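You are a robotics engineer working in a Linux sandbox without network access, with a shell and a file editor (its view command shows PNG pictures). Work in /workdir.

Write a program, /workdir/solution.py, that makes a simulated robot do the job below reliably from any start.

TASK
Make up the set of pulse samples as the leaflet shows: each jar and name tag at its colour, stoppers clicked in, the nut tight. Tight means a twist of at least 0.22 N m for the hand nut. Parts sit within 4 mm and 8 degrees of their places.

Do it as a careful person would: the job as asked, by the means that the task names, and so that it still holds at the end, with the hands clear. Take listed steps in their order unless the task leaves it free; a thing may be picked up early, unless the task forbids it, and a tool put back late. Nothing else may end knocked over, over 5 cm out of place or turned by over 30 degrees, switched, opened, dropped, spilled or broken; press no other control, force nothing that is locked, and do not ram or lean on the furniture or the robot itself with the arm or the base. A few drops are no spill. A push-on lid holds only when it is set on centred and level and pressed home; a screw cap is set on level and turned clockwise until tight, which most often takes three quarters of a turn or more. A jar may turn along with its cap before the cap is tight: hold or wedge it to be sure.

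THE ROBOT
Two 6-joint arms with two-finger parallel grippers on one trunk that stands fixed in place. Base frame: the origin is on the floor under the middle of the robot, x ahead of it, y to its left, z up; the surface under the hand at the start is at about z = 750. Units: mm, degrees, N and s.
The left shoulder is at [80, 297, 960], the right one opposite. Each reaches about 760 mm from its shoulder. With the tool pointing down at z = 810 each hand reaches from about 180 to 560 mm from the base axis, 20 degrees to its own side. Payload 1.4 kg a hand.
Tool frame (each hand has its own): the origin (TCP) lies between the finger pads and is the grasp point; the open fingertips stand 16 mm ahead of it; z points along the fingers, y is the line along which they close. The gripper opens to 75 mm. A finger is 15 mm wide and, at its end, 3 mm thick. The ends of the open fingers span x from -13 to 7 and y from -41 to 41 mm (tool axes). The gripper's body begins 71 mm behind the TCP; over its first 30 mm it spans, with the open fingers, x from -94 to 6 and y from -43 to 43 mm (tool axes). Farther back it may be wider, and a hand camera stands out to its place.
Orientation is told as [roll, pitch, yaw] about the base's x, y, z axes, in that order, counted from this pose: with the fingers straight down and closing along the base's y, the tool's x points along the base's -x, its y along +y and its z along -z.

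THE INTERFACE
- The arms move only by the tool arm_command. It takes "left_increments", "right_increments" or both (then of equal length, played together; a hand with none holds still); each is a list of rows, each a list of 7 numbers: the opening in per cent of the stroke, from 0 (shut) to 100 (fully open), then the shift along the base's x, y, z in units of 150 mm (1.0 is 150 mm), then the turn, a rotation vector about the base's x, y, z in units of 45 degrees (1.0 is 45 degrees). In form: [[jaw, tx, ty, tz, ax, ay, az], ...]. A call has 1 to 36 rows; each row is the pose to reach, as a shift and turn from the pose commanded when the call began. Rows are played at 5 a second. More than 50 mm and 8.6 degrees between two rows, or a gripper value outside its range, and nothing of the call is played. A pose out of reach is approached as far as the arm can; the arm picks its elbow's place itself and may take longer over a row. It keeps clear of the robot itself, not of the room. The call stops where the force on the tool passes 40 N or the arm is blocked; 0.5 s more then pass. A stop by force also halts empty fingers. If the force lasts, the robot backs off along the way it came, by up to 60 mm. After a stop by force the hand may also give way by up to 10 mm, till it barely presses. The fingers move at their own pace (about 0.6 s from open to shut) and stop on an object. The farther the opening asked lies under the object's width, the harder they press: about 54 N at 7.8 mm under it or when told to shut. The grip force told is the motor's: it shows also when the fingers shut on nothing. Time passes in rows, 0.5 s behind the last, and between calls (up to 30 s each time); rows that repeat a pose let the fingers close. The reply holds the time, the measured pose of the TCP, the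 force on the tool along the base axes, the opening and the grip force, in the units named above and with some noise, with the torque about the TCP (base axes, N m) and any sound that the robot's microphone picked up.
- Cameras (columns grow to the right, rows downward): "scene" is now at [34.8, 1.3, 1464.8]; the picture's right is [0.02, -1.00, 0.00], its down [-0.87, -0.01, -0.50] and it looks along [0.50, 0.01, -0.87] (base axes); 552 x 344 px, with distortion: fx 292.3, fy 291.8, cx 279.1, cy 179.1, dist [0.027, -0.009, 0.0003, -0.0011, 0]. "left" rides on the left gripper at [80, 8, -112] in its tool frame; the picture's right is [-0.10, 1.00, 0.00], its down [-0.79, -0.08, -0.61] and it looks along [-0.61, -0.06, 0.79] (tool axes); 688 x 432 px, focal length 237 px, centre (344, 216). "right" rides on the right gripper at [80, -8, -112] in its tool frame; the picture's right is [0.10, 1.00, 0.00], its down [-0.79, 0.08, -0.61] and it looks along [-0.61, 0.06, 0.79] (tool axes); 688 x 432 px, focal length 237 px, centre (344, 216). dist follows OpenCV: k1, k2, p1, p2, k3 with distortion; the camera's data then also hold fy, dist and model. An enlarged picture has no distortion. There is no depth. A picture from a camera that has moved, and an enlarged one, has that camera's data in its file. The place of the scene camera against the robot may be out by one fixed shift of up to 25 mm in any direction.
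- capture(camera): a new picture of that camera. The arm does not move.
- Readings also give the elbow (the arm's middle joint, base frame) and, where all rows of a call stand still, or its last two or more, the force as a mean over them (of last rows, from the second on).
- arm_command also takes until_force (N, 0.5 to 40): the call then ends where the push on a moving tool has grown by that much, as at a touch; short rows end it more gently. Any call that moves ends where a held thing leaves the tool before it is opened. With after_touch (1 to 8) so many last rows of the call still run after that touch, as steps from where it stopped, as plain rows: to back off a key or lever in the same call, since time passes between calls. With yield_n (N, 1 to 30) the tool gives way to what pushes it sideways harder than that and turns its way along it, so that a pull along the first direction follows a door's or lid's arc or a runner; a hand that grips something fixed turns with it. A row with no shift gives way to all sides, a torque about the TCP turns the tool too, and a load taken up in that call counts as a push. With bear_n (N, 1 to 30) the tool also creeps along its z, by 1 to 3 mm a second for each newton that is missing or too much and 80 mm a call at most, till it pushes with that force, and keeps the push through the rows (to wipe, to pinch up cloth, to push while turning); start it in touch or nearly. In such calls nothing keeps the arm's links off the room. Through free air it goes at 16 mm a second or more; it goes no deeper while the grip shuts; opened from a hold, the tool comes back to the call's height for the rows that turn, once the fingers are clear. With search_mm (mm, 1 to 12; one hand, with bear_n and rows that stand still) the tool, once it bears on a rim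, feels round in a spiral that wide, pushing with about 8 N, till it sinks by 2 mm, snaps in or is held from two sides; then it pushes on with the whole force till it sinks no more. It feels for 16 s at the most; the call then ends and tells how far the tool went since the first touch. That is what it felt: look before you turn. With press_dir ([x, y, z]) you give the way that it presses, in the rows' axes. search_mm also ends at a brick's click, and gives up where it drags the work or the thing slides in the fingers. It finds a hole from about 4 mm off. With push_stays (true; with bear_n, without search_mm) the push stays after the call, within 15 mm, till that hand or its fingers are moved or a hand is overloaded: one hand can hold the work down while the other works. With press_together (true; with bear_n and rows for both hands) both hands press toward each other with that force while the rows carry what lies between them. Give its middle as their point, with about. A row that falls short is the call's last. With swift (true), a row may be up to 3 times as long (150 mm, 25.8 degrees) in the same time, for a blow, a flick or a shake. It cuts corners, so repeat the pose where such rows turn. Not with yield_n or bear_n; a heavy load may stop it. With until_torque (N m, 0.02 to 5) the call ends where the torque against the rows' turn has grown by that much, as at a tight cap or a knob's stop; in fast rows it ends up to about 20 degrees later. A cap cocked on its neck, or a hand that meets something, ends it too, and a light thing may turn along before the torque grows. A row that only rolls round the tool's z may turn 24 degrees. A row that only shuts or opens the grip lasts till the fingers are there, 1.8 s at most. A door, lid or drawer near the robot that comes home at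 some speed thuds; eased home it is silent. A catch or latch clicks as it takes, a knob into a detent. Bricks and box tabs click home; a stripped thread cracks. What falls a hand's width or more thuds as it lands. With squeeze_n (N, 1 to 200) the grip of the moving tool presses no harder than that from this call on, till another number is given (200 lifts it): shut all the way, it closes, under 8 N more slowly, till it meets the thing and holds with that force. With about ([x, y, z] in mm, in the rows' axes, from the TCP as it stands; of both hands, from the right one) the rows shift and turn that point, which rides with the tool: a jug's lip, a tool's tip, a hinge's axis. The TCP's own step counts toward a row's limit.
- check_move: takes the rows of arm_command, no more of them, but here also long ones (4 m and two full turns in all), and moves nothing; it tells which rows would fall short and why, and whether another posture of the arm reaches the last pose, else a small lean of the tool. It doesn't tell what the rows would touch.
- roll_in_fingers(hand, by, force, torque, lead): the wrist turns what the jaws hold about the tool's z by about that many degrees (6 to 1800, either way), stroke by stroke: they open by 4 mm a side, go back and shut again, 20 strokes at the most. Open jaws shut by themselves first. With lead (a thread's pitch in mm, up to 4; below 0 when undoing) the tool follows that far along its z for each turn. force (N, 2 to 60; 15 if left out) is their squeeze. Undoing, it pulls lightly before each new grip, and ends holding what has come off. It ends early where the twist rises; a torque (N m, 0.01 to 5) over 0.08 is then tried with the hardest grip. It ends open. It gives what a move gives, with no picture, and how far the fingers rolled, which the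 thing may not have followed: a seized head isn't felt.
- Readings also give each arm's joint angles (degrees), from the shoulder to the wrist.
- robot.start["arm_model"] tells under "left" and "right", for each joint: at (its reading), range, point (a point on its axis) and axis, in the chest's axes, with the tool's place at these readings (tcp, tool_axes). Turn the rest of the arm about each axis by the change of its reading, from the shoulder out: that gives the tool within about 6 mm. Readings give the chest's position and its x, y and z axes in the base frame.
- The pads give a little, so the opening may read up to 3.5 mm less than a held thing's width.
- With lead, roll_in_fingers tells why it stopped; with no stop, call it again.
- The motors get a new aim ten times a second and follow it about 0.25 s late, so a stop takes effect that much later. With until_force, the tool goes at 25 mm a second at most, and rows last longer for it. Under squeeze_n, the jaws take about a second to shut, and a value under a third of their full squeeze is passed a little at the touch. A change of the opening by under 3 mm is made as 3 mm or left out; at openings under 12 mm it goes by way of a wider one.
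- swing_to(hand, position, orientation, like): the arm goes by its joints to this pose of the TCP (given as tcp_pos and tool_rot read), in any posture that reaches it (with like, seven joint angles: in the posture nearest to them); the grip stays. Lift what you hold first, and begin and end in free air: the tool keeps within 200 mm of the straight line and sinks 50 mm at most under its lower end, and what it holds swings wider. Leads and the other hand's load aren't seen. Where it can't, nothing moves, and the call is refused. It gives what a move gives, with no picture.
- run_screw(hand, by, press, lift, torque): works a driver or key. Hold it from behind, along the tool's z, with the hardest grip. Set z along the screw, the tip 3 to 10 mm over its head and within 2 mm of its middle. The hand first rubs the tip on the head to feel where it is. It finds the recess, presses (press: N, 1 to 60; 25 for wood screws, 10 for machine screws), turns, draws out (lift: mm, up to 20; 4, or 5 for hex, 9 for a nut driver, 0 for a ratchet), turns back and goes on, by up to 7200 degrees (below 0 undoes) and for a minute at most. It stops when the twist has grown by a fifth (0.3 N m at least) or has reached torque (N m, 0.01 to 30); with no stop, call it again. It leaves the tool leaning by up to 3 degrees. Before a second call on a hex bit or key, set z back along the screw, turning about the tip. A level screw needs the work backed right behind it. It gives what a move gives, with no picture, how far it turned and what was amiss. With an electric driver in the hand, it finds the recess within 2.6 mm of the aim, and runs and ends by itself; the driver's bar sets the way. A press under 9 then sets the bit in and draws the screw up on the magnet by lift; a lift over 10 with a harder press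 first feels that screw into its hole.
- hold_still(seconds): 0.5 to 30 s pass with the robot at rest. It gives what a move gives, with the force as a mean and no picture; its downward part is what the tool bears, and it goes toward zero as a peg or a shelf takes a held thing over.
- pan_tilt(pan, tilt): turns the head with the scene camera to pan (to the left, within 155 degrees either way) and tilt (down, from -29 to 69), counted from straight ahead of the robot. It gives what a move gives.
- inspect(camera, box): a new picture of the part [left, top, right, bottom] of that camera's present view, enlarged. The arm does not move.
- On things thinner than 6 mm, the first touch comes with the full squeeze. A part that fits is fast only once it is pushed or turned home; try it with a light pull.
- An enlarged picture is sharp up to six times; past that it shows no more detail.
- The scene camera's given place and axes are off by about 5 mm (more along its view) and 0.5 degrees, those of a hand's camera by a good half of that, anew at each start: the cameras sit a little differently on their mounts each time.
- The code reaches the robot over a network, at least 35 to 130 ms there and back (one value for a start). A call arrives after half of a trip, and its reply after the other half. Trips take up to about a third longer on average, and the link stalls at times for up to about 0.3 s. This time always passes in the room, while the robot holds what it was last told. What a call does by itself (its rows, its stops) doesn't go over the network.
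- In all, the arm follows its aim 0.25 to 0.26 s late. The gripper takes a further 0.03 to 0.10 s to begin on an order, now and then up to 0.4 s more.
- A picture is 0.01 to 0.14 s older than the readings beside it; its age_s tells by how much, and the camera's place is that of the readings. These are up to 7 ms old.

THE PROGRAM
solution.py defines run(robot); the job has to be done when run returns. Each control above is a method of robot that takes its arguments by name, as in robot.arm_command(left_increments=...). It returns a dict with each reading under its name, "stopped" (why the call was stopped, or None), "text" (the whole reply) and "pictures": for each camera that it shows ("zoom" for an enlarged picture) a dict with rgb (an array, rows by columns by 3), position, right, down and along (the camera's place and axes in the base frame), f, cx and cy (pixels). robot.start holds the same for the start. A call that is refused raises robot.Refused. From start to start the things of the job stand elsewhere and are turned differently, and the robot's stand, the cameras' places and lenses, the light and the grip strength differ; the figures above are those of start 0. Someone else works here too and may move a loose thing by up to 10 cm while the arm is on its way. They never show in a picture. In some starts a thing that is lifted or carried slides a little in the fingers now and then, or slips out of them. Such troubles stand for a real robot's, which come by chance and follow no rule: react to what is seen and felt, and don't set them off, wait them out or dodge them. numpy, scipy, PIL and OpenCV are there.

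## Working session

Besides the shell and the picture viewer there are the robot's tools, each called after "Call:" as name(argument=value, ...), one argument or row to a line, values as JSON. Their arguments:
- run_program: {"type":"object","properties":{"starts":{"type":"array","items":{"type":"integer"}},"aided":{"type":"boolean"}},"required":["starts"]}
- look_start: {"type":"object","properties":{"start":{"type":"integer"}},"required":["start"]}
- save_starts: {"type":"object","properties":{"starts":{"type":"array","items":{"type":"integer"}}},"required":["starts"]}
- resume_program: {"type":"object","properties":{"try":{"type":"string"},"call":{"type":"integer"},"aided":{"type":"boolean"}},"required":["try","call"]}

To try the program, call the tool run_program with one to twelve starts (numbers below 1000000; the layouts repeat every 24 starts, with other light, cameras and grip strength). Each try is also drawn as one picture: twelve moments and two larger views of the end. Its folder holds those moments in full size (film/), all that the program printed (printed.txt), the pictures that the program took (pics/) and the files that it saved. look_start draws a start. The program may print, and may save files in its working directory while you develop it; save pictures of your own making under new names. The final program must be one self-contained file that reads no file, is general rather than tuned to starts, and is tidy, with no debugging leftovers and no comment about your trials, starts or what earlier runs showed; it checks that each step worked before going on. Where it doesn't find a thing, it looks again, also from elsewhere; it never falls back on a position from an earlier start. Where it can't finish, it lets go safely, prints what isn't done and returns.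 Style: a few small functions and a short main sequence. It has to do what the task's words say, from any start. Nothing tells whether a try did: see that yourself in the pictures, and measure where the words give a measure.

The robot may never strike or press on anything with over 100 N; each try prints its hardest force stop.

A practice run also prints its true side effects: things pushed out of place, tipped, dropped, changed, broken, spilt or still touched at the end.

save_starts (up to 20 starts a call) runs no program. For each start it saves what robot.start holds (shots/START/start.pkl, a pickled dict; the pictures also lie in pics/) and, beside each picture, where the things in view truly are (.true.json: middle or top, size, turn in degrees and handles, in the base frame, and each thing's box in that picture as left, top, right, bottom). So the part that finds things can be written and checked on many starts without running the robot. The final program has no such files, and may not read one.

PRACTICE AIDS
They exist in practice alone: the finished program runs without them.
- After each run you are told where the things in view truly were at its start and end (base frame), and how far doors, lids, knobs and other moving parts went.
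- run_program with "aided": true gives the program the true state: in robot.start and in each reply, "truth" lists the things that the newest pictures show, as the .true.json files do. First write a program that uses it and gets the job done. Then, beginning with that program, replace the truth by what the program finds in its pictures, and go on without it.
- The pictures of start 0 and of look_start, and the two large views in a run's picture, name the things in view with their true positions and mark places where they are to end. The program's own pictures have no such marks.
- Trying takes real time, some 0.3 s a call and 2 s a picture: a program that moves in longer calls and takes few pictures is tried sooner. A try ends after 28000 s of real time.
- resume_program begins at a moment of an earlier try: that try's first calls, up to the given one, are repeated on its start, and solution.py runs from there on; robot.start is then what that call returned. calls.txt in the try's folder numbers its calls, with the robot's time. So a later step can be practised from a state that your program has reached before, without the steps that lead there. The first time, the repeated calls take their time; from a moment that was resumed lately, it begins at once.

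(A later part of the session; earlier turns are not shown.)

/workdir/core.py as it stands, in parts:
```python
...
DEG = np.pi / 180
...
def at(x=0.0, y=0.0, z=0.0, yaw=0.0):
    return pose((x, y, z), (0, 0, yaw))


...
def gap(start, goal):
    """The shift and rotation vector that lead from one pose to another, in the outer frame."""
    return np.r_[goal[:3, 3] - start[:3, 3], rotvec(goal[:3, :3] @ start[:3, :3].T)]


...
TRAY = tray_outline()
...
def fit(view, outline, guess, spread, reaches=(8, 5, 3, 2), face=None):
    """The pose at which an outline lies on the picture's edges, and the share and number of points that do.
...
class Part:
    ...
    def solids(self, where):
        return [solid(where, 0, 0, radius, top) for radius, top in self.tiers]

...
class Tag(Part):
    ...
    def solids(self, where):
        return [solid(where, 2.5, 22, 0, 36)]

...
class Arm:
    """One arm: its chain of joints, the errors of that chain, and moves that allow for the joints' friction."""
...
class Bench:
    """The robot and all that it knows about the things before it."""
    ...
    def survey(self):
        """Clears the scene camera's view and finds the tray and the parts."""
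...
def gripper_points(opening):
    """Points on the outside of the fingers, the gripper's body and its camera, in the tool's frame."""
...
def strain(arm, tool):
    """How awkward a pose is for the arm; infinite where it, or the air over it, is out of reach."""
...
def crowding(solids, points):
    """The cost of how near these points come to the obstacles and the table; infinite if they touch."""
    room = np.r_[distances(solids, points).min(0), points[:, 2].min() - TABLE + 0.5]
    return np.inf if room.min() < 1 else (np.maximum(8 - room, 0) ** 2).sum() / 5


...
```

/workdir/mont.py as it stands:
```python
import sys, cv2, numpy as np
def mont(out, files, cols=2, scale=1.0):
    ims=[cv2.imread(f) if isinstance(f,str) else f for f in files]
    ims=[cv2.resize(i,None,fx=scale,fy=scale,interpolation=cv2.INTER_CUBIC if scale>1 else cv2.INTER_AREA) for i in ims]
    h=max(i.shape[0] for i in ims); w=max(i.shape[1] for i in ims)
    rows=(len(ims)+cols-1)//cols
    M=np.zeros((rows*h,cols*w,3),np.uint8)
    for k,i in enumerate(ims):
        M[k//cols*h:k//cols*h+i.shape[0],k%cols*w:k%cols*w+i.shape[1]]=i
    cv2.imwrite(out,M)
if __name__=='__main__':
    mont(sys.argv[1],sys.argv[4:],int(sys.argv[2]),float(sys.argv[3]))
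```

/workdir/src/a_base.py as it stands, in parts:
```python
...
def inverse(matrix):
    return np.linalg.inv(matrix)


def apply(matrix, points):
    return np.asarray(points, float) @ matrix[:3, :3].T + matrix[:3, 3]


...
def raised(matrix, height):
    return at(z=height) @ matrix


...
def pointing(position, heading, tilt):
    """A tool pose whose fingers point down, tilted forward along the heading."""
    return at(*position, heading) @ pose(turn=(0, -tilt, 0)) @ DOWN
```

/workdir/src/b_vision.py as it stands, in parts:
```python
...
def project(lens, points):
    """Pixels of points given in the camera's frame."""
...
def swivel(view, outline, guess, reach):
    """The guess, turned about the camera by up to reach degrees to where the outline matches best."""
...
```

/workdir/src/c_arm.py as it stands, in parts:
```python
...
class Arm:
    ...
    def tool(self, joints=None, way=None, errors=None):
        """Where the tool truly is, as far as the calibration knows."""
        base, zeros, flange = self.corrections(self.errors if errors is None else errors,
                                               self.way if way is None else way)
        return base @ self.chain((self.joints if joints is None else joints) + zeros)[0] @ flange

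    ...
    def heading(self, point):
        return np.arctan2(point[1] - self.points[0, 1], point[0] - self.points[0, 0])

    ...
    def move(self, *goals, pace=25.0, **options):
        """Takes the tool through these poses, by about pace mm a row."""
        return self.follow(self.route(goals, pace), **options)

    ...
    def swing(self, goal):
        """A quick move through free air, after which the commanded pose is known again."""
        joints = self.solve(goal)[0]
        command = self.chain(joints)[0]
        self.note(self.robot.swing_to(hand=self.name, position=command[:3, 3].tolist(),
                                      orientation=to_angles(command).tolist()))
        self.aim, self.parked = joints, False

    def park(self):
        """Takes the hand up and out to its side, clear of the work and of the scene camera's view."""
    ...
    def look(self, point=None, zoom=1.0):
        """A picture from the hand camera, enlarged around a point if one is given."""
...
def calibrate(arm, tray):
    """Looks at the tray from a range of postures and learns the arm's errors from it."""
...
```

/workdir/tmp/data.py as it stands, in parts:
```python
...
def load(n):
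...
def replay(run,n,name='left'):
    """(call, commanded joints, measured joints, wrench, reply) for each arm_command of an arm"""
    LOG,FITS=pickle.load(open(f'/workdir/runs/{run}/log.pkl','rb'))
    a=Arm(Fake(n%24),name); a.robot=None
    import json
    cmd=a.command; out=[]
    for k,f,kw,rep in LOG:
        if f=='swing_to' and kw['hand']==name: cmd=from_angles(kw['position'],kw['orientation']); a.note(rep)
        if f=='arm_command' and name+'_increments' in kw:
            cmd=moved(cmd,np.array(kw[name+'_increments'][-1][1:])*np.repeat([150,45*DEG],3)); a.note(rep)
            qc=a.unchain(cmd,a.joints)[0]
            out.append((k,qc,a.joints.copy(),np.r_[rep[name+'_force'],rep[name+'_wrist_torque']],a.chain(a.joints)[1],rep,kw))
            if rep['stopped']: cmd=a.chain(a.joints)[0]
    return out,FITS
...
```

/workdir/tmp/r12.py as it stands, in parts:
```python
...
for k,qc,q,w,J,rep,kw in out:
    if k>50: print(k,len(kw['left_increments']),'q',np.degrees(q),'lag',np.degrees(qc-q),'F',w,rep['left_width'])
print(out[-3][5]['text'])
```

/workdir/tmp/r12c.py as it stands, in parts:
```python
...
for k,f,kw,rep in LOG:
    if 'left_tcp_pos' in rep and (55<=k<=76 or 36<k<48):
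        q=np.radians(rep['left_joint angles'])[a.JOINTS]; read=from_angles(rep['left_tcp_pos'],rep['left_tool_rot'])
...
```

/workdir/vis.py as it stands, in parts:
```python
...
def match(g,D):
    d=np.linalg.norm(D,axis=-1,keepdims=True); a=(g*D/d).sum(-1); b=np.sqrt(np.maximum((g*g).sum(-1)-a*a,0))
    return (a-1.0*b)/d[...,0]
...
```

View /workdir/runs/018_start0/fits0.png

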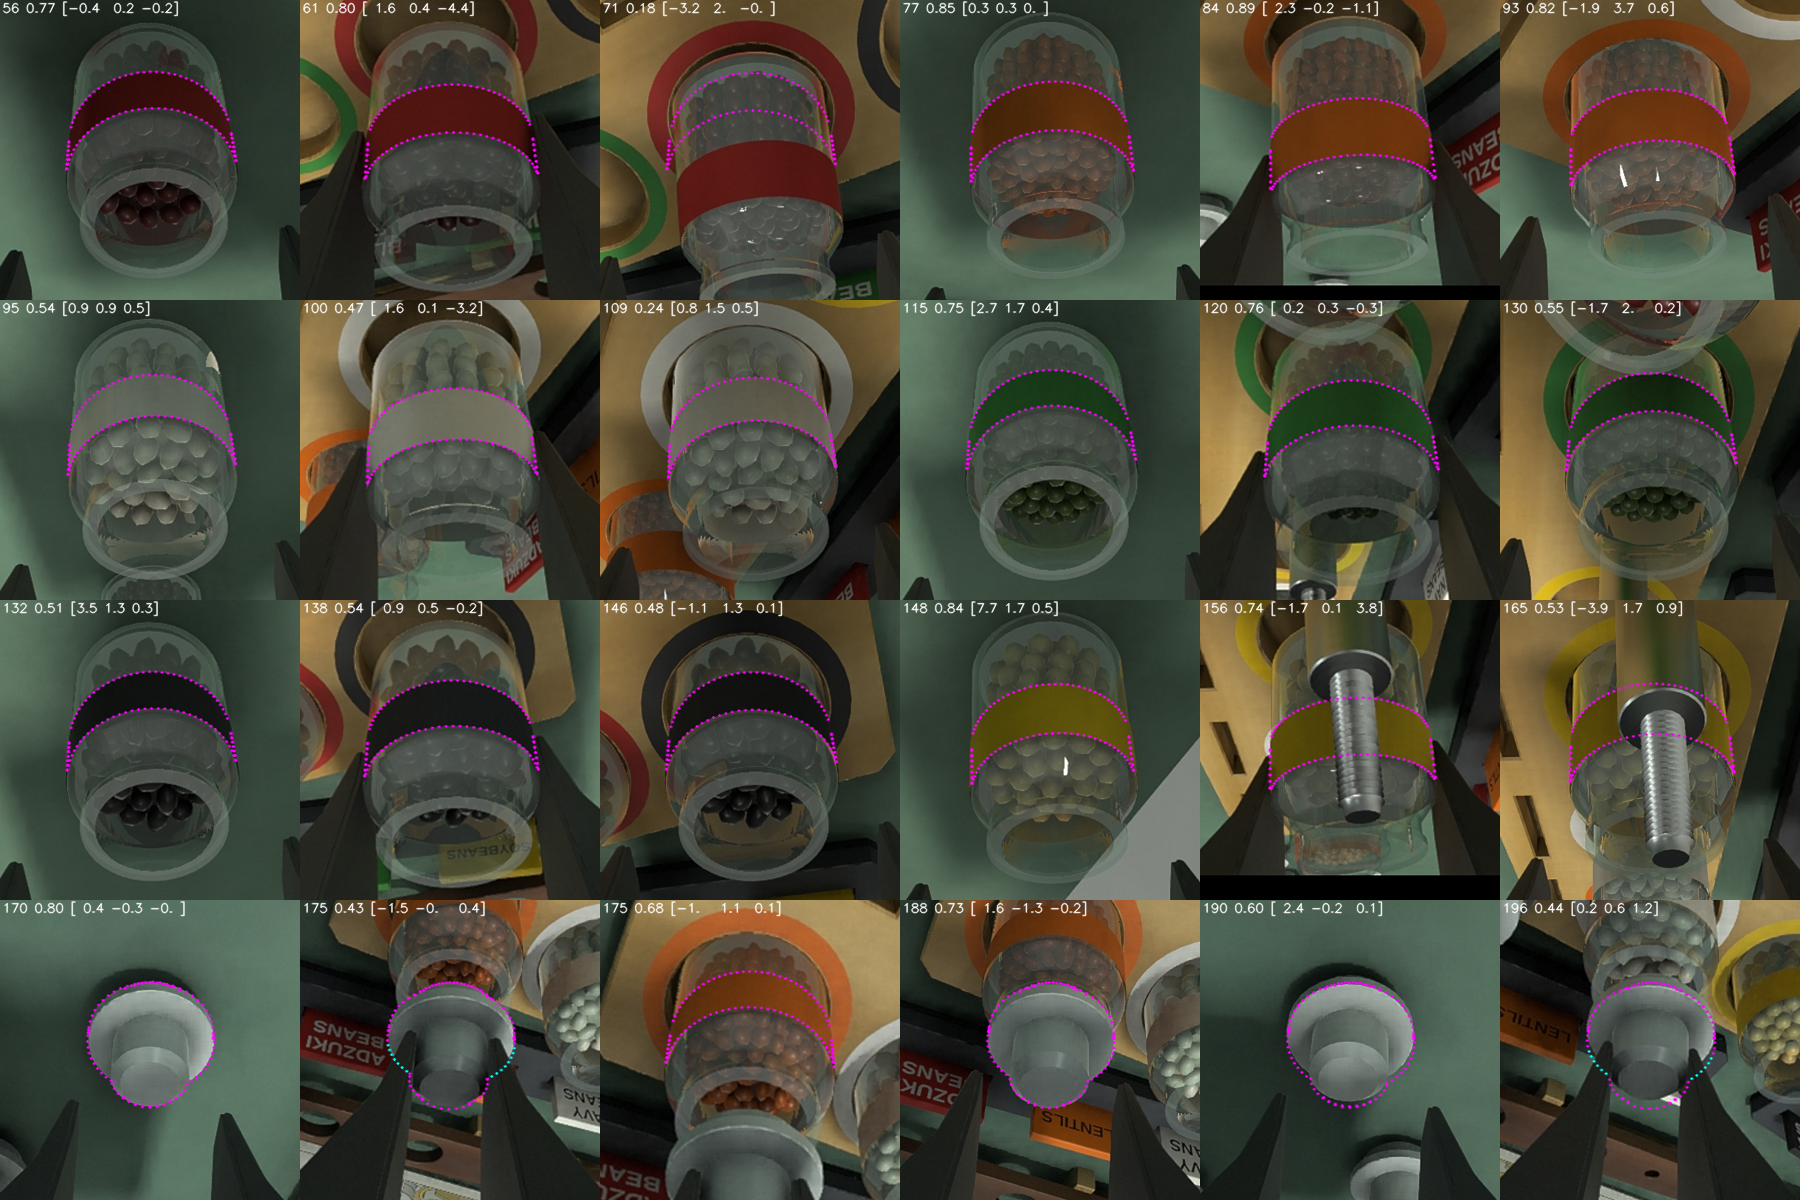

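```bash
cd /workdir && grep -v "trim [0-3]" runs/018_start0/log.txt | cut -c1-120 | tail -n +108 | head -60; python - <<'E'
import re,glob,numpy as np,collections
np.set_printoptions(precision=2,suppress=True)
S=collections.defaultdict(list);D=[]
for f in glob.glob('/workdir/runs/018_*/log.txt'):
    ctx='pick'
    for l in open(f):
        if 'hover error' in l: ctx='put'
        if '->' in l: ctx='pick'
        m=re.match(r'\s+trim (\d) \[(.*)\] (\S+) (\S+)',l)
        if m: S[ctx,int(m[1])].append([*map(float,m[2].split()),float(m[3]),float(m[4])])
        m=re.match(r'\s+dipped \[(.*)\] \[(.*)\]',l)
        if m: D.append([*map(float,m[1].split()),*map(float,m[2].split())])
for k in sorted(S): a=np.array(S[k]); print(k,len(a),'mean',a.mean(0),'sd',a.std(0),'med|xy|',np.median(np.hypot(a[:,0],a[:,1])).round(2))
D=np.array(D); print(len(D),D.mean(0),D.std(0))
E
```

```text
   [242] see stopper of the black jar: 0.27 d[11.27 -2.43  0.12] r[-0.  0.  0.]
TROUBLE the stopper of the black jar is not where it was
black name tag left tilt 15 [528.88  71.66 753.97] -> [408.46 210.05 757.5 ] t 553.2
   [248] see black name tag: 0.46 d[ 3.68  0.   -0.89] r[ 0.  -0.   0.8]
TROUBLE the black name tag is not where it was
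red name tag right tilt 35 [ 537.7  -168.74  753.98] -> [408.73 144.05 757.5 ] t 564.1
   [254] see red name tag: 0.99 d[ 4.44 -1.28 -0.87] r[-0.01 -0.   -0.5 ]
   [262] held red name tag: 0.92 d[ 4.92 -0.68 -1.76] r[-1.2  -7.21 -1.54]
   tray [ 0.85  0.61  1.75  0.1  -0.13 -0.18] 226
   hover error [-0.1   1.22  2.15] [1.05 6.99 1.5 ]
   [264] held red name tag: 0.97 d[-1.98  0.17  1.53] r[-0.03  1.69  0.01]
   tray [ 1.41  0.99  1.21  0.13 -0.17 -0.17] 216
   hover error [ 3.04 -2.42 -5.62] [-0.01 -1.45 -0.2 ]
   dipped [-1.07 -1.67 -0.79] [-0.95 -1.51]
   rocked [ 0.86 -0.47 -5.7 ]
   lowered [ 1.96 -0.59  1.56]
   pressed [ 2.01 -0.56 -1.33]
   [275] see red name tag: 0.82 d[ 0.36 -0.14  0.13] r[ 0.   -0.   -0.54]
   rests [ 0.36 -0.14  0.13]
green name tag left tilt 20 [539.15 136.46 753.98] -> [409.01  78.05 757.5 ] t None
   [280] see green name tag: 0.97 d[ 3.9   1.21 -0.66] r[-0.01 -0.    0.91]
   [286] held green name tag: 0.89 d[2.63 0.1  0.53] r[ 0.37 -1.07  0.03]
   tray [ 0.58 -1.16  0.65 -0.02 -0.11 -0.07] 203
   hover error [-2.23 -2.65  1.5 ] [-0.61  0.4  -0.55]
   dipped [-0.85  1.89 -2.26] [-0.19  1.42]
   rocked [ 0.    1.87 -2.71]
   lowered [-0.45  0.84  8.73]
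   pressed [ 0.45  1.46 10.33]
   [294] see green name tag: 0.59 d[4.9  1.82 0.  ] r[ 0.    0.   15.89]
   rests [4.9  1.84 0.01]
yellow name tag left tilt 20 [549.84 201.92 753.98] -> [409.42 -21.95 757.5 ] t None
   [296] see yellow name tag: 0.99 d[ 3.86  0.39 -0.52] r[ 0.   -0.    4.46]
   [302] held yellow name tag: 0.94 d[ 3.54  0.26 -2.05] r[ 0.74 -6.28  0.33]
   tray [ 1.14 -1.05  0.99 -0.2  -0.11 -0.02] 171
   hover error [ 1.28 -0.78  4.05] [-1.04  6.02 -0.44]
   [304] held yellow name tag: 0.90 d[ 0.82  0.55 -1.16] r[0.97 0.42 0.68]
   tray [ 1.02 -0.86  0.73 -0.29 -0.13  0.02] 191
   hover error [0.98 1.3  0.22] [-0.85 -0.36 -0.33]
   dipped [-2.34  2.09 -4.74] [-1.33  1.11]
   lowered [-1.28  1.18  7.56]
   pressed [-1.38  1.09  8.52]
   [314] see yellow name tag: 0.55 d[3.84 0.43 0.01] r[ 0.    0.   -2.55]
   rests [3.84 0.44 0.01]
white name tag right tilt 20 [527.4  -36.96 753.95] -> [409.69 -87.94 757.5 ] t None
   [319] see white name tag: 0.23 d[ 3.6  -0.62  0.28] r[ 0.    0.   -0.69]
TROUBLE the white name tag is not where it was
orange name tag right tilt 15 [ 531.99 -102.9   753.98] -> [ 409.97 -153.94  757.5 ] t 733.9
   [325] see orange name tag: 0.96 d[ 2.99  0.3  -0.4 ] r[-0.   -0.   -5.75]
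   [331] held orange name tag: 0.83 d[ 1.47 -0.35 -1.  ] r[-0.85 -5.25 -0.4 ]
   tray [ 1.33 -0.51 -0.65 -0.06 -0.16  0.06] 136
   hover error [ 19.16   4.2  -10.81] [1.71 2.1  0.65]
   [333] held orange name tag: 0.84 d[ 0.02  0.02 -0.36] r[ 0.02  5.17 -0.44]
   tray [ 1.78  0.07 -0.62 -0.09 -0.1   0.01] 124
   hover error [13.39  4.71 -9.65] [ 1.02 -8.51  0.05]
   [335] held orange name tag: 0.84 d[-1.25  0.07  1.59] r[-0.03 -1.29 -0.  ]
   tray [ 1.69  0.18 -0.11 -0.05 -0.16  0.07] 121
   hover error [ 19.13   4.48 -10.94] [ 0.91 -2.64 -0.23]
   [337] held orange name tag: 0.86 d[ 1.32 -0.19 -1.62] r[-0.19  0.97 -0.25]
   tray [ 1.26  0.07 -0.73  0.   -0.03  0.03] 139
   hover error [ 5.87  0.87 -7.92] [ 1.17 -2.64 -0.02]
('pick', 0) 63 mean [ 0.38  0.16 -2.2  -0.03] sd [0.89 0.76 2.03 0.13] med|xy| 1.06
('pick', 1) 24 mean [-0.76  0.31 -0.81  0.  ] sd [0.84 0.85 2.36 0.16] med|xy| 1.1
('pick', 2) 5 mean [-0.12 -0.04 -0.5   0.02] sd [1.34 0.94 1.35 0.1 ] med|xy| 0.86
('pick', 3) 2 mean [-1.13  0.85 -0.25  0.16] sd [0.57 0.02 0.85 0.08] med|xy| 1.46
('put', 0) 54 mean [-0.13 -0.27 -8.56 -0.08] sd [2.32 2.29 3.24 0.36] med|xy| 2.82
('put', 1) 53 mean [-0.1   0.23 -9.12 -0.02] sd [1.95 1.   3.59 0.19] med|xy| 1.55
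('put', 2) 51 mean [ 0.14  0.03 -9.54  0.02] sd [1.51 0.72 3.66 0.11] med|xy| 0.78
('put', 3) 33 mean [  0.16  -0.   -10.15  -0.02] sd [1.18 0.9  3.81 0.12] med|xy| 0.76
54 [-0.88  0.38 -2.03 -0.38  0.28] [3.8  1.62 3.33 2.9  1.27]
```

```bash
cd /workdir/tmp && sed -i 's/    cmd=a.command; out=\[\]/    cmd=a.chain(a.aim)[0]; out=[]/' data.py && cat > r18.py <<'E'
from data import *
out,F=replay('018_start0',0,'left')
for k,qc,q,w,J,rep,kw in out:
    if 58<=k<=70 or 101<=k<=107: print(k,len(kw['left_increments']),'q',np.degrees(q),'lag',np.degrees(qc-q),'F',w[:3],rep['left_tcp_pos'])
E
python r18.py
```

```text
58 4 q [  1.08   2.87 147.55  17.26  82.72 -45.19] lag [ 0.05 -0.16 -0.14 -0.02 -0.11  0.1 ] F [2.7 0.7 0. ] [288.3, 305.6, 796.3]
59 4 q [  0.98  -1.87 145.02  23.69  82.71 -45.2 ] lag [-0.15 -1.28 -1.09  0.94 -0.01 -0.3 ] F [ 1.5  0.  -5.4] [291.8, 305.9, 820.2]
60 20 q [22.75 33.94 95.59 32.07 92.68  0.  ] lag [ 0.66  0.99  1.03 -1.28  0.61  0.85] F [ 1.3 -0.3  2.5] [458.4, 141.4, 827.7]
62 19 q [22.57 33.87 95.51 32.82 91.91  0.3 ] lag [ 0.14 -0.44 -0.12 -0.34 -0.04 -0.09] F [-2.4  1.2 -1.1] [455.6, 141.3, 828.0]
63 19 q [22.59 33.83 95.49 32.78 91.5  -0.1 ] lag [ 0.12 -0.4  -0.1  -0.22  0.02  0.08] F [ 0.5  0.1 -1.2] [455.6, 140.2, 828.4]
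64 19 q [22.6  33.81 95.55 32.74 91.5   0.  ] lag [ 0.11 -0.38 -0.15 -0.04  0.02  0.06] F [ 2.6 -1.2 -0.9] [455.4, 140.1, 828.3]
65 19 q [22.61 33.83 95.55 33.13 91.5   0.  ] lag [ 0.1  -0.4  -0.16 -0.31  0.05  0.07] F [-0.3 -0.5 -0.8] [453.8, 140.7, 827.9]
66 9 q [22.51 35.39 95.59 33.1  91.5   0.  ] lag [ 0.08  1.07 -0.33 -0.28  0.05  0.07] F [-4.7  2.2  0.3] [450.5, 142.9, 816.8]
67 9 q [ 22.92  32.69 100.22  28.12  92.09   0.2 ] lag [ 0.51  0.04  1.04 -3.14  0.83  0.74] F [ 6.2 -1.5  4. ] [448.7, 142.1, 817.9]
68 9 q [ 22.82  32.68 100.17  28.19  91.99   0.1 ] lag [ 0.08 -0.31 -0.15 -0.16  0.09  0.12] F [-1.6  1.4 -0.4] [448.9, 142.6, 818.1]
69 4 q [ 22.77  32.67 100.17  28.18  92.01   0.1 ] lag [ 0.02 -0.22 -0.13 -0.03 -0.04  0.02] F [-0.5 -0.4  0.4] [449.1, 142.9, 818.2]
70 7 q [22.6  29.55 95.51 36.44 92.    0.  ] lag [-0.15 -1.97 -0.53  0.1  -0.12 -0.31] F [ 0.6 -0.6 -3.6] [449.8, 144.0, 856.3]
101 19 q [ 45.56  61.69  45.72  49.52  87.81 -14.5 ] lag [ 0.09 -0.4  -0.39 -0.21 -0.08  0.07] F [ 5.2 -4.9 -0.8] [454.9, -96.1, 831.2]
102 19 q [ 45.63  61.65  45.4   49.96  87.39 -14.4 ] lag [ 0.03 -0.37 -0.07 -0.51 -0.01 -0.  ] F [-7.8  6.3 -1.2] [453.3, -97.2, 832.8]
103 19 q [ 45.64  61.71  45.4   49.89  87.59 -14.5 ] lag [ 0.01 -0.42 -0.07 -0.43 -0.08  0.03] F [-5.   4.4 -2.6] [453.8, -97.0, 832.4]
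104 9 q [ 45.64  62.9   45.49  49.49  87.59 -14.5 ] lag [-0.05  0.73 -0.52 -0.03 -0.08  0.03] F [-10.3   9.7  -0.8] [452.7, -95.9, 821.0]
105 7 q [ 45.36  60.42  52.13  43.63  87.41 -14.4 ] lag [-0.35 -1.82  1.06 -1.61 -0.85  0.29] F [ 8.4 -9.2  0.5] [453.9, -94.0, 814.5]
106 9 q [ 45.43  60.53  51.09  44.37  87.39 -14.5 ] lag [-0.12 -0.41  0.73 -0.85  0.01  0.12] F [-6.2  6.  -1.6] [454.6, -95.7, 818.4]
107 4 q [ 45.44  60.49  51.07  44.37  87.39 -14.5 ] lag [-0.06 -0.16 -0.24 -0.02 -0.02  0.02] F [ 1.4 -1.7  0.4] [454.6, -95.9, 818.8]
```

```bash
cd /workdir && cp solution.py tmp/sol_018.py && cat > solution.py <<'E'
import sys; sys.path.insert(0,'/workdir')
from dev import *
@guarded
def run(robot):
    b=Bench(robot); b.survey(); out={}
    rng=np.random.default_rng(5)
    for a in b.arms:
        calibrate(a,b.tray); n0=len(a.sightings); err=a.errors.copy(); S=[]
        P=[]
        while len(P)<26:
            r=rng.uniform(230,700); bearing=rng.uniform(-65,5)*DEG*a.side; z=rng.uniform(880,910)
            p=np.r_[a.points[0,:2]+r*np.array([np.cos(bearing),np.sin(bearing)]),z]
            g=pointing(p,bearing+rng.uniform(-30,30)*DEG,rng.uniform(5,52)*DEG)
            cam=g@a.mount; px=project(robot.start['pictures'][a.name],apply(inverse(cam),apply(b.tray,TRAY[:,0])))
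            vis=((px>5)&(px<[680,400])).all(1).mean()
            if p[0]<540 and vis>0.45 and np.isfinite(strain(a,g)) and crowding(b.solids(),apply(g,gripper_points(10)))==0: P.append((bearing,g))
        P.sort(key=lambda e:e[0]); a.swing(raised(P[0][1],20))
        for _,g in P:
            try: a.move(g)
            except Trouble: a.swing(g); continue
            v=a.look(); guess=swivel(v,TRAY,b.tray,2)
            seen,share,count=fit(v,TRAY,guess,(30,30,30,6,6,6),(8,6,4,3,2,2))
            S.append((a.joints,a.way,b.tray@inverse(seen)@v.camera,share,count,cv2.imencode('.png',v.lens['rgb'])[1],{k:x for k,x in v.lens.items() if k!='rgb'},v.tool,a.balance))
        a.park(); out[a.name]=(a.sightings,S,a.mount,err)
    pickle.dump((b.tray,out,robot.start),open('cal.pkl','wb'))
E
echo
```

```text
(no output)
```

Call:
run_program(
  starts=[0,5,6,12],
)

```text
start 0: the program ran to its end; ended at 243 s after 163 calls; force stops 0; side effects: none; picture: runs/019_start0/film.png
truly, at the start (base frame, mm): black sample jar middle [562.0, 396.0, 781.0], turned -13.0 degrees; black name tag middle [535.0, 73.0, 772.0], turned -100.0 degrees; red sample jar middle [294.0, 300.0, 781.0], turned 163.0 degrees; red name tag middle [543.0, -168.0, 772.0], turned -86.0 degrees; green sample jar middle [560.0, 317.0, 781.0], turned -130.0 degrees; green name tag middle [546.0, 138.0, 772.0], turned -100.0 degrees; yellow sample jar middle [604.0, 558.0, 781.0], turned 9.0 degrees; yellow name tag middle [557.0, 203.0, 772.0], turned -100.0 degrees; white sample jar middle [454.0, 320.0, 781.0], turned -173.0 degrees; white name tag middle [533.0, -36.0, 772.0], turned -86.0 degrees; orange sample jar middle [395.0, 412.0, 781.0], turned -101.0 degrees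; orange name tag middle [538.0, -102.0, 772.0], turned -86.0 degrees; keeper bar middle [621.0, 18.0, 769.0], turned -90.0 degrees; small stopper middle [404.0, -270.0, 765.0], turned 65.0 degrees; small stopper middle [408.0, -339.0, 765.0], turned 80.0 degrees; small stopper middle [481.0, -323.0, 765.0], turned 33.0 degrees
truly, at the end (base frame, mm): black sample jar middle [562.0, 396.0, 781.0], turned -13.0 degrees; black name tag middle [535.0, 73.0, 772.0], turned -100.0 degrees; red sample jar middle [294.0, 300.0, 781.0], turned 163.0 degrees; red name tag middle [543.0, -168.0, 772.0], turned -86.0 degrees; green sample jar middle [560.0, 317.0, 781.0], turned -130.0 degrees; green name tag middle [546.0, 138.0, 772.0], turned -100.0 degrees; yellow sample jar middle [604.0, 558.0, 781.0], turned 9.0 degrees; yellow name tag middle [557.0, 203.0, 772.0], turned -100.0 degrees; white sample jar middle [454.0, 320.0, 781.0], turned -173.0 degrees; white name tag middle [533.0, -36.0, 772.0], turned -86.0 degrees; orange sample jar middle [395.0, 412.0, 781.0], turned -101.0 degrees; orange name tag middle [538.0, -102.0, 772.0], turned -86.0 degrees; keeper bar middle [621.0, 18.0, 769.0], turned -90.0 degrees; small stopper middle [404.0, -270.0, 765.0], turned 65.0 degrees; small stopper middle [408.0, -339.0, 765.0], turned 80.0 degrees; small stopper middle [481.0, -323.0, 765.0], turned 33.0 degrees
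real 362s calls 163

start 5: the program crashed; ended at 230 s after 153 calls; force stops 0; side effects: none; picture: runs/019_start5/film.png
truly, at the start (base frame, mm): black sample jar middle [495.0, 351.0, 781.0], turned -167.0 degrees; black name tag middle [545.0, 19.0, 772.0], turned -87.0 degrees; red sample jar middle [217.0, 179.0, 781.0], turned -129.0 degrees; red name tag middle [559.0, -224.0, 772.0], turned -87.0 degrees; green sample jar middle [494.0, 274.0, 781.0], turned -174.0 degrees; green name tag middle [542.0, 84.0, 772.0], turned -87.0 degrees; yellow sample jar middle [460.0, 473.0, 781.0], turned 62.0 degrees; yellow name tag middle [538.0, 150.0, 772.0], turned -87.0 degrees; white sample jar middle [417.0, 300.0, 781.0], turned -133.0 degrees; white name tag middle [552.0, -92.0, 772.0], turned -87.0 degrees; orange sample jar middle [279.0, 380.0, 781.0], turned -7.0 degrees; orange name tag middle [555.0, -158.0, 772.0], turned -87.0 degrees; keeper bar middle [626.0, -27.0, 769.0], turned -87.0 degrees; small stopper middle [593.0, -309.0, 765.0], turned -139.0 degrees; small stopper middle [429.0, -372.0, 765.0], turned 109.0 degrees; small stopper middle [366.0, -315.0, 765.0], turned 72.0 degrees
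truly, at the end (base frame, mm): black sample jar middle [495.0, 351.0, 781.0], turned -167.0 degrees; black name tag middle [545.0, 19.0, 772.0], turned -87.0 degrees; red sample jar middle [217.0, 179.0, 781.0], turned -129.0 degrees; red name tag middle [559.0, -224.0, 772.0], turned -87.0 degrees; green sample jar middle [494.0, 274.0, 781.0], turned -174.0 degrees; green name tag middle [542.0, 84.0, 772.0], turned -87.0 degrees; yellow sample jar middle [460.0, 473.0, 781.0], turned 62.0 degrees; yellow name tag middle [538.0, 150.0, 772.0], turned -87.0 degrees; white sample jar middle [417.0, 300.0, 781.0], turned -133.0 degrees; white name tag middle [552.0, -92.0, 772.0], turned -87.0 degrees; orange sample jar middle [279.0, 380.0, 781.0], turned -7.0 degrees; orange name tag middle [555.0, -158.0, 772.0], turned -87.0 degrees; keeper bar middle [626.0, -27.0, 769.0], turned -87.0 degrees; small stopper middle [593.0, -309.0, 765.0], turned -139.0 degrees; small stopper middle [429.0, -372.0, 765.0], turned 109.0 degrees; small stopper middle [366.0, -315.0, 765.0], turned 72.0 degrees
real 338s calls 153
Traceback (most recent call last):
  File "solution.py", line 19, in run
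    try: a.move(g)
         ~~~~~~^^^
  File "/workdir/core.py", line 701, in move
    return self.follow(self.route(goals, pace), **options)
           ~~~~~~~~~~~^^^^^^^^^^^^^^^^^^^^^^^^^^^^^^^^^^^^
  File "/workdir/core.py", line 677, in follow
    reply = self.play(commands + commands[-1:] * hold, **options)
  File "/workdir/core.py", line 659, in play
    raise Trouble(f"a move of the {self.name} arm fell short: {reply['stopped'] or 'out of reach'}")
core.Trouble: a move of the right arm fell short: out of reach

During handling of the above exception, another exception occurred:

Traceback (most recent call last):
  File "/workdir/dev.py", line 54, in run
    try: job(robot)
         ~~~^^^^^^^
  File "solution.py", line 20, in run
    except Trouble: a.swing(g); continue
                    ~~~~~~~^^^
  File "/workdir/core.py", line 746, in swing
    self.note(self.robot.swing_to(hand=self.name, position=command[:3, 3].tolist(),
              ~~~~~~~~~~~~~~~~~~~^^^^^^^^^^^^^^^^^^^^^^^^^^^^^^^^^^^^^^^^^^^^^^^^^^
  File "/workdir/dev.py", line 19, in g
    rep=f(**k)
Refused: it found no way there; nothing moved

start 6: the program ran to its end; ended at 236 s after 163 calls; force stops 0; side effects: none; picture: runs/019_start6/film.png
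truly, at the start (base frame, mm): black sample jar middle [534.0, 375.0, 781.0], turned -5.0 degrees; black name tag middle [547.0, 91.0, 772.0], turned -93.0 degrees; red sample jar middle [301.0, 219.0, 781.0], turned -96.0 degrees; red name tag middle [556.0, -177.0, 772.0], turned -91.0 degrees; green sample jar middle [464.0, 323.0, 781.0], turned -76.0 degrees; green name tag middle [551.0, 157.0, 772.0], turned -93.0 degrees; yellow sample jar middle [648.0, 483.0, 781.0], turned 111.0 degrees; yellow name tag middle [555.0, 223.0, 772.0], turned -93.0 degrees; white sample jar middle [385.0, 318.0, 781.0], turned -30.0 degrees; white name tag middle [559.0, -45.0, 772.0], turned -91.0 degrees; orange sample jar middle [391.0, 494.0, 781.0], turned 162.0 degrees; orange name tag middle [557.0, -111.0, 772.0], turned -91.0 degrees; keeper bar middle [645.0, -9.0, 769.0], turned -93.0 degrees; small stopper middle [312.0, -299.0, 765.0], turned -76.0 degrees; small stopper middle [445.0, -523.0, 765.0], turned -112.0 degrees; small stopper middle [554.0, -282.0, 765.0], turned -125.0 degrees
truly, at the end (base frame, mm): black sample jar middle [534.0, 375.0, 781.0], turned -5.0 degrees; black name tag middle [547.0, 91.0, 772.0], turned -93.0 degrees; red sample jar middle [301.0, 219.0, 781.0], turned -96.0 degrees; red name tag middle [556.0, -177.0, 772.0], turned -91.0 degrees; green sample jar middle [464.0, 323.0, 781.0], turned -76.0 degrees; green name tag middle [551.0, 157.0, 772.0], turned -93.0 degrees; yellow sample jar middle [648.0, 483.0, 781.0], turned 111.0 degrees; yellow name tag middle [555.0, 223.0, 772.0], turned -93.0 degrees; white sample jar middle [385.0, 318.0, 781.0], turned -30.0 degrees; white name tag middle [559.0, -45.0,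 772.0], turned -91.0 degrees; orange sample jar middle [391.0, 494.0, 781.0], turned 162.0 degrees; orange name tag middle [557.0, -111.0, 772.0], turned -91.0 degrees; keeper bar middle [645.0, -9.0, 769.0], turned -93.0 degrees; small stopper middle [312.0, -299.0, 765.0], turned -76.0 degrees; small stopper middle [445.0, -523.0, 765.0], turned -112.0 degrees; small stopper middle [554.0, -282.0, 765.0], turned -125.0 degrees
real 353s calls 163

start 12: the program ran to its end; ended at 239 s after 163 calls; force stops 0; side effects: none; picture: runs/019_start12/film.png
truly, at the start (base frame, mm): black sample jar middle [575.0, 236.0, 781.0], turned 173.0 degrees; black name tag middle [550.0, -16.0, 772.0], turned -88.0 degrees; red sample jar middle [411.0, 202.0, 781.0], turned 174.0 degrees; red name tag middle [549.0, -243.0, 772.0], turned -92.0 degrees; green sample jar middle [485.0, 250.0, 781.0], turned 167.0 degrees; green name tag middle [548.0, 50.0, 772.0], turned -88.0 degrees; yellow sample jar middle [443.0, 326.0, 781.0], turned -84.0 degrees; yellow name tag middle [546.0, 116.0, 772.0], turned -88.0 degrees; white sample jar middle [311.0, 187.0, 781.0], turned 116.0 degrees; white name tag middle [555.0, -111.0, 772.0], turned -92.0 degrees; orange sample jar middle [267.0, 376.0, 781.0], turned 31.0 degrees; orange name tag middle [552.0, -177.0, 772.0], turned -92.0 degrees; keeper bar middle [620.0, -74.0, 769.0], turned -89.0 degrees; small stopper middle [211.0, -382.0, 765.0], turned 69.0 degrees; small stopper middle [302.0, -479.0, 765.0], turned -46.0 degrees; small stopper middle [342.0, -354.0, 765.0], turned -29.0 degrees
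truly, at the end (base frame, mm): black sample jar middle [575.0, 236.0, 781.0], turned 173.0 degrees; black name tag middle [550.0, -16.0, 772.0], turned -88.0 degrees; red sample jar middle [411.0, 202.0, 781.0], turned 174.0 degrees; red name tag middle [549.0, -243.0, 772.0], turned -92.0 degrees; green sample jar middle [485.0, 250.0, 781.0], turned 167.0 degrees; green name tag middle [548.0, 50.0, 772.0], turned -88.0 degrees; yellow sample jar middle [443.0, 326.0, 781.0], turned -84.0 degrees; yellow name tag middle [546.0, 116.0, 772.0], turned -88.0 degrees; white sample jar middle [311.0, 187.0, 781.0], turned 116.0 degrees; white name tag middle [555.0, -111.0, 772.0], turned -92.0 degrees; orange sample jar middle [267.0, 376.0, 781.0], turned 31.0 degrees; orange name tag middle [552.0, -177.0, 772.0], turned -92.0 degrees; keeper bar middle [620.0, -74.0, 769.0], turned -89.0 degrees; small stopper middle [211.0, -382.0, 765.0], turned 69.0 degrees; small stopper middle [302.0, -479.0, 765.0], turned -46.0 degrees; small stopper middle [342.0, -354.0, 765.0], turned -29.0 degrees
real 352s calls 163
```

```bash
cd /workdir/tmp && cat > cal.py <<'E'
from data import *
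class R: pass
def get(n):
    tray,out,start=pickle.load(open(f'/workdir/runs/019_start{n}/cal.pkl','rb')); r=R(); r.start=start
    for name,(sight,S,mount,err) in out.items():
        a=Arm(r,name); a.mount=mount; a.errors=err
        yield a,tray,sight,S
def resid(a,data,tool):
    # error of the predicted place of a point 150 mm before the camera (in heading frame), and of the rotation
    o=[]
    for q,way,cam,*_ in data:
        c=tool(q,way)@a.mount; p=np.array([0,0,150.]); d=apply(cam,p)-apply(c,p); h=a.heading(c[:3,3]); Rz=at(yaw=-h)[:3,:3]
        o.append(np.r_[Rz@d,Rz@gap(c,cam)[3:]/DEG])
    return np.array(o)
if __name__=='__main__':
  for n in (0,6,12):
    for a,tray,sight,S in get(n):
        S=[s for s in S if s[3]>0.55 and s[4]>200]
        r0=resid(a,sight,a.tool); r=resid(a,S,a.tool)
        print(n,a.name,len(sight),len(S),'cal rms',np.sqrt((r0**2).mean(0)),'test mean',r.mean(0),'sd',r.std(0))
        print('   err',a.errors[:3],a.errors[3:12]/DEG,a.errors[12:15])
        if n==0:
            for s,x in sorted(zip(S,r),key=lambda e:e[0][0][2]): print('     q',(s[0]/DEG).round(),x,round(s[3],2),s[4])
E
python cal.py
```

```text
0 left 8 26 cal rms [0.36 0.24 0.28 0.06 0.18 0.04] test mean [-0.77  0.16 -0.05 -0.01  0.21  0.1 ] sd [0.38 0.58 0.82 0.13 0.18 0.12]
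   err [12.29  3.64 -7.46] [ 0.28 -0.46 -0.   -1.55  0.15 -0.2   3.05 -3.69  0.08] [-1.04 -0.06  0.13]
     q [ 26.  49.  51.  58.  88. -14.] [-1.31  0.18 -1.59  0.12  0.38  0.11] 0.87 360
     q [28. 41. 66. 53. 95.  7.] [-0.55 -0.11 -0.61  0.04  0.42  0.06] 0.9 476
     q [ 29.  36.  77.  47. 100.  22.] [-1.01  0.98 -0.38 -0.03  0.26  0.21] 0.93 550
     q [ 61.  29.  85.  37. 103.  19.] [-1.1  -0.64 -0.78  0.02  0.39 -0.03] 0.84 365
     q [ 14.  28.  90.  31.  88. -11.] [-0.66  0.1  -0.18  0.03  0.28  0.11] 0.83 441
     q [ 20.  24.  92.  41. 104.  26.] [-0.34 -0.48 -0.15 -0.22  0.25  0.  ] 0.93 341
     q [ 41.  26.  94.  42.  90. -13.] [-1.09  0.16  0.04  0.17  0.17  0.1 ] 0.88 378
     q [ 18.  18. 102.  33.  89. -10.] [-0.47 -0.17 -1.03 -0.01  0.35  0.05] 0.86 595
     q [  9.  14. 109.  46.  93.  -6.] [-0.49  0.36  0.53 -0.1   0.07  0.13] 0.8 558
     q [ 35.  20. 112.  -4.  93.  -0.] [-0.59  0.48 -0.36 -0.04  0.52  0.13] 0.85 278
     q [ 24.  20. 113.   1.  67. -25.] [-0.95 -0.12 -0.52  0.18  0.33  0.33] 0.74 300
     q [  3.   8. 116.  49.  92. -18.] [-0.54  0.05  0.26 -0.12 -0.06 -0.01] 0.76 502
     q [ 24.   4. 117.  35.  90.  -9.] [-1.03 -0.4  -0.36 -0.07 -0.09  0.02] 0.81 584
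     q [  8.  14. 117.   5.  84. -10.] [-0.28 -0.27 -0.04 -0.13  0.28  0.16] 0.79 354
     q [ 14.   5. 119.  34.  87. -19.] [-1.31  0.46 -0.79  0.01  0.14  0.05] 0.8 568
     q [ 64.   4. 123.  23.  99.  11.] [-0.85  1.65  0.49  0.09  0.33  0.37] 0.8 448
     q [ 58.  -1. 124.  46.  91. -16.] [-1.42  0.6   0.43  0.3   0.05 -0.01] 0.84 555
     q [  5.   6. 124.  12.  78. -21.] [-0.75  0.79 -0.47 -0.1   0.33  0.21] 0.82 594
     q [  3.  12. 125.  -3.  69. -23.] [-0.85 -0.36 -1.33 -0.11  0.38  0.16] 0.79 519
     q [ 29.  -3. 125.  44.  88. -28.] [-1.32  0.67 -0.67  0.17 -0.2   0.14] 0.88 315
     q [ 30.   8. 132.  -9.  67. -24.] [-0.25 -0.53  0.64  0.    0.35  0.11] 0.77 333
     q [ 10.  -9. 133.  32. 104.  27.] [-0.23  0.36  0.23 -0.23  0.03  0.11] 0.91 377
     q [ 41. -21. 140.  28.  93.   0.] [-1.   -0.97  0.54 -0.07  0.06 -0.27] 0.78 496
     q [ 42. -30. 148.  26.  77. -22.] [-1.14  0.15  1.72  0.12  0.12  0.14] 0.78 501
     q [ 31. -34. 152.  20.  99.   7.] [-0.14  1.12  1.27 -0.13  0.3   0.05] 0.74 537
     q [ 56. -38. 162.   3. 102.   7.] [-0.29  0.04  1.71 -0.15  0.05  0.07] 0.7 503
0 right 8 26 cal rms [0.56 0.4  0.15 0.1  0.19 0.04] test mean [-0.61  0.02  0.35  0.11  0.28 -0.02] sd [0.32 0.64 0.72 0.15 0.13 0.08]
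   err [-11.46  -4.23  -3.57] [-0.19 -0.31 -0.    0.21  0.02 -0.1  -3.    0.37 -3.18] [-0.22  0.27 -0.73]
     q [57. 39. 72. 43. 88.  1.] [-0.82 -0.74 -1.3  -0.27  0.29 -0.09] 0.96 345
     q [ 33.  29.  86.  40. 101.  24.] [-0.78  0.23 -0.17  0.15  0.17  0.03] 0.93 587
     q [13. 26. 88. 61. 89. -3.] [-0.4   0.25  0.31  0.03  0.12 -0.06] 0.76 553
     q [58. 26. 94. 58. 89. -2.] [-0.7  -0.86  0.63  0.01  0.36  0.01] 0.83 500
     q [28. 26. 94. 50. 88. -3.] [-0.68  0.18  0.22  0.08  0.07 -0.01] 0.77 535
     q [62. 25. 95. 51. 89.  3.] [-0.8  -0.76  0.23 -0.08  0.34 -0.03] 0.83 471
     q [25. 23. 97. 35. 87. -1.] [-0.13 -0.23 -0.19  0.14  0.23 -0.01] 0.82 547
     q [ 11.  22.  97.  40.  78. -21.] [-0.67  0.14 -0.31 -0.04  0.42 -0.04] 0.72 525
     q [  8.  23.  97.  42.  79. -23.] [-0.55  0.16 -0.42  0.01  0.35 -0.03] 0.7 512
     q [ 13.  21. 100.  47.  92.  12.] [-0.66  0.89 -0.04  0.21  0.27 -0.02] 0.79 503
     q [ 19.  18. 101.  52.  83. -23.] [-1.02  0.07  0.28 -0.04 -0.14 -0.05] 0.71 470
     q [ 45.  20. 104.  27.  82.  -9.] [-1.14 -0.43  0.36 -0.03  0.37 -0.18] 0.83 403
     q [ 36.  19. 109.  24. 107.  29.] [-0.58  0.16 -0.03  0.14  0.26  0.04] 0.9 653
     q [ 15.   8. 115.  34.  91.   7.] [-0.46  0.75  0.03  0.2   0.15 -0.02] 0.75 547
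     q [ 38.   7. 116.  47.  90.   4.] [-0.08 -0.63  0.6   0.03  0.19 -0.01] 0.79 360
     q [ 48.   9. 120.  21.  87.   0.] [-0.89 -0.82  0.68  0.12  0.3  -0.03] 0.77 437
     q [ 33.   7. 123.  16. 102.  19.] [-0.46  0.01  0.06  0.19  0.28  0.05] 0.79 575
     q [ -5.  -6. 125.  50.  87.  -7.] [-0.03  0.61  1.42  0.    0.34 -0.06] 0.68 495
     q [ -3.   1. 127.  24.  87.  -0.] [-0.82  1.08  0.19  0.26  0.23 -0.06] 0.68 300
     q [ 40.  -3. 132.  12.  93.   7.] [-0.56 -0.2   0.61  0.16  0.36 -0.01] 0.74 535
     q [ 39.   2. 138.  -3.  70. -14.] [-1.43 -0.59  1.85  0.05  0.51 -0.24] 0.66 361
     q [ 54. -14. 142.  12. 101.  16.] [-0.72 -0.67  1.43  0.25  0.29  0.02] 0.69 502
     q [ -4. -11. 144.   3.  85.  -1.] [-0.64  1.17  0.12  0.14  0.55  0.08] 0.67 267
     q [  3. -20. 145.  26.  99.  18.] [-0.24  1.    0.53  0.44  0.29  0.06] 0.71 277
     q [ 11. -10. 147.   1. 102.  15.] [-0.35  0.64 -0.19  0.41  0.31  0.16] 0.7 263
     q [ 42. -35. 152.  23.  77. -10.] [-0.33 -0.8   2.22  0.35  0.35 -0.08] 0.63 456
6 left 8 26 cal rms [0.39 0.15 0.29 0.04 0.13 0.03] test mean [-0.91  0.12 -0.18 -0.03  0.23  0.05] sd [0.51 0.55 0.71 0.14 0.17 0.07]
   err [ 1.88 -0.4  -3.9 ] [ 0.23 -0.32 -0.   -0.09 -0.16  0.08 -1.39  0.39 -0.29] [ 0.19  0.31 -0.25]
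6 right 8 26 cal rms [0.61 0.2  0.36 0.1  0.2  0.03] test mean [-0.4  -0.59 -0.03  0.11  0.23 -0.06] sd [0.89 0.45 0.72 0.3  0.12 0.08]
   err [13.57 -3.26 -9.11] [-0.46 -0.32  0.    0.91 -0.36  0.04  1.87  3.35 -2.6 ] [-0.92 -0.07 -0.52]
12 left 8 23 cal rms [0.47 0.29 0.28 0.08 0.19 0.04] test mean [-0.41  0.08 -0.03 -0.09  0.23  0.1 ] sd [0.55 0.95 0.71 0.29 0.18 0.09]
   err [24.03  3.06 -6.  ] [ 0.93 -0.4  -0.   -0.73  0.18  0.52  1.82 -1.55  0.8 ] [-0.71  0.13  0.06]
12 right 8 26 cal rms [0.62 0.27 0.18 0.08 0.2  0.03] test mean [-0.81 -0.53 -0.14 -0.04  0.3  -0.09] sd [0.59 0.76 1.18 0.25 0.18 0.1 ]
   err [ 28.94 -21.74  -7.3 ] [-0.39 -0.61  0.01 -0.26  0.09  0.33  1.45 -1.86 -0.99] [-0.14 -0.58 -0.71]
```

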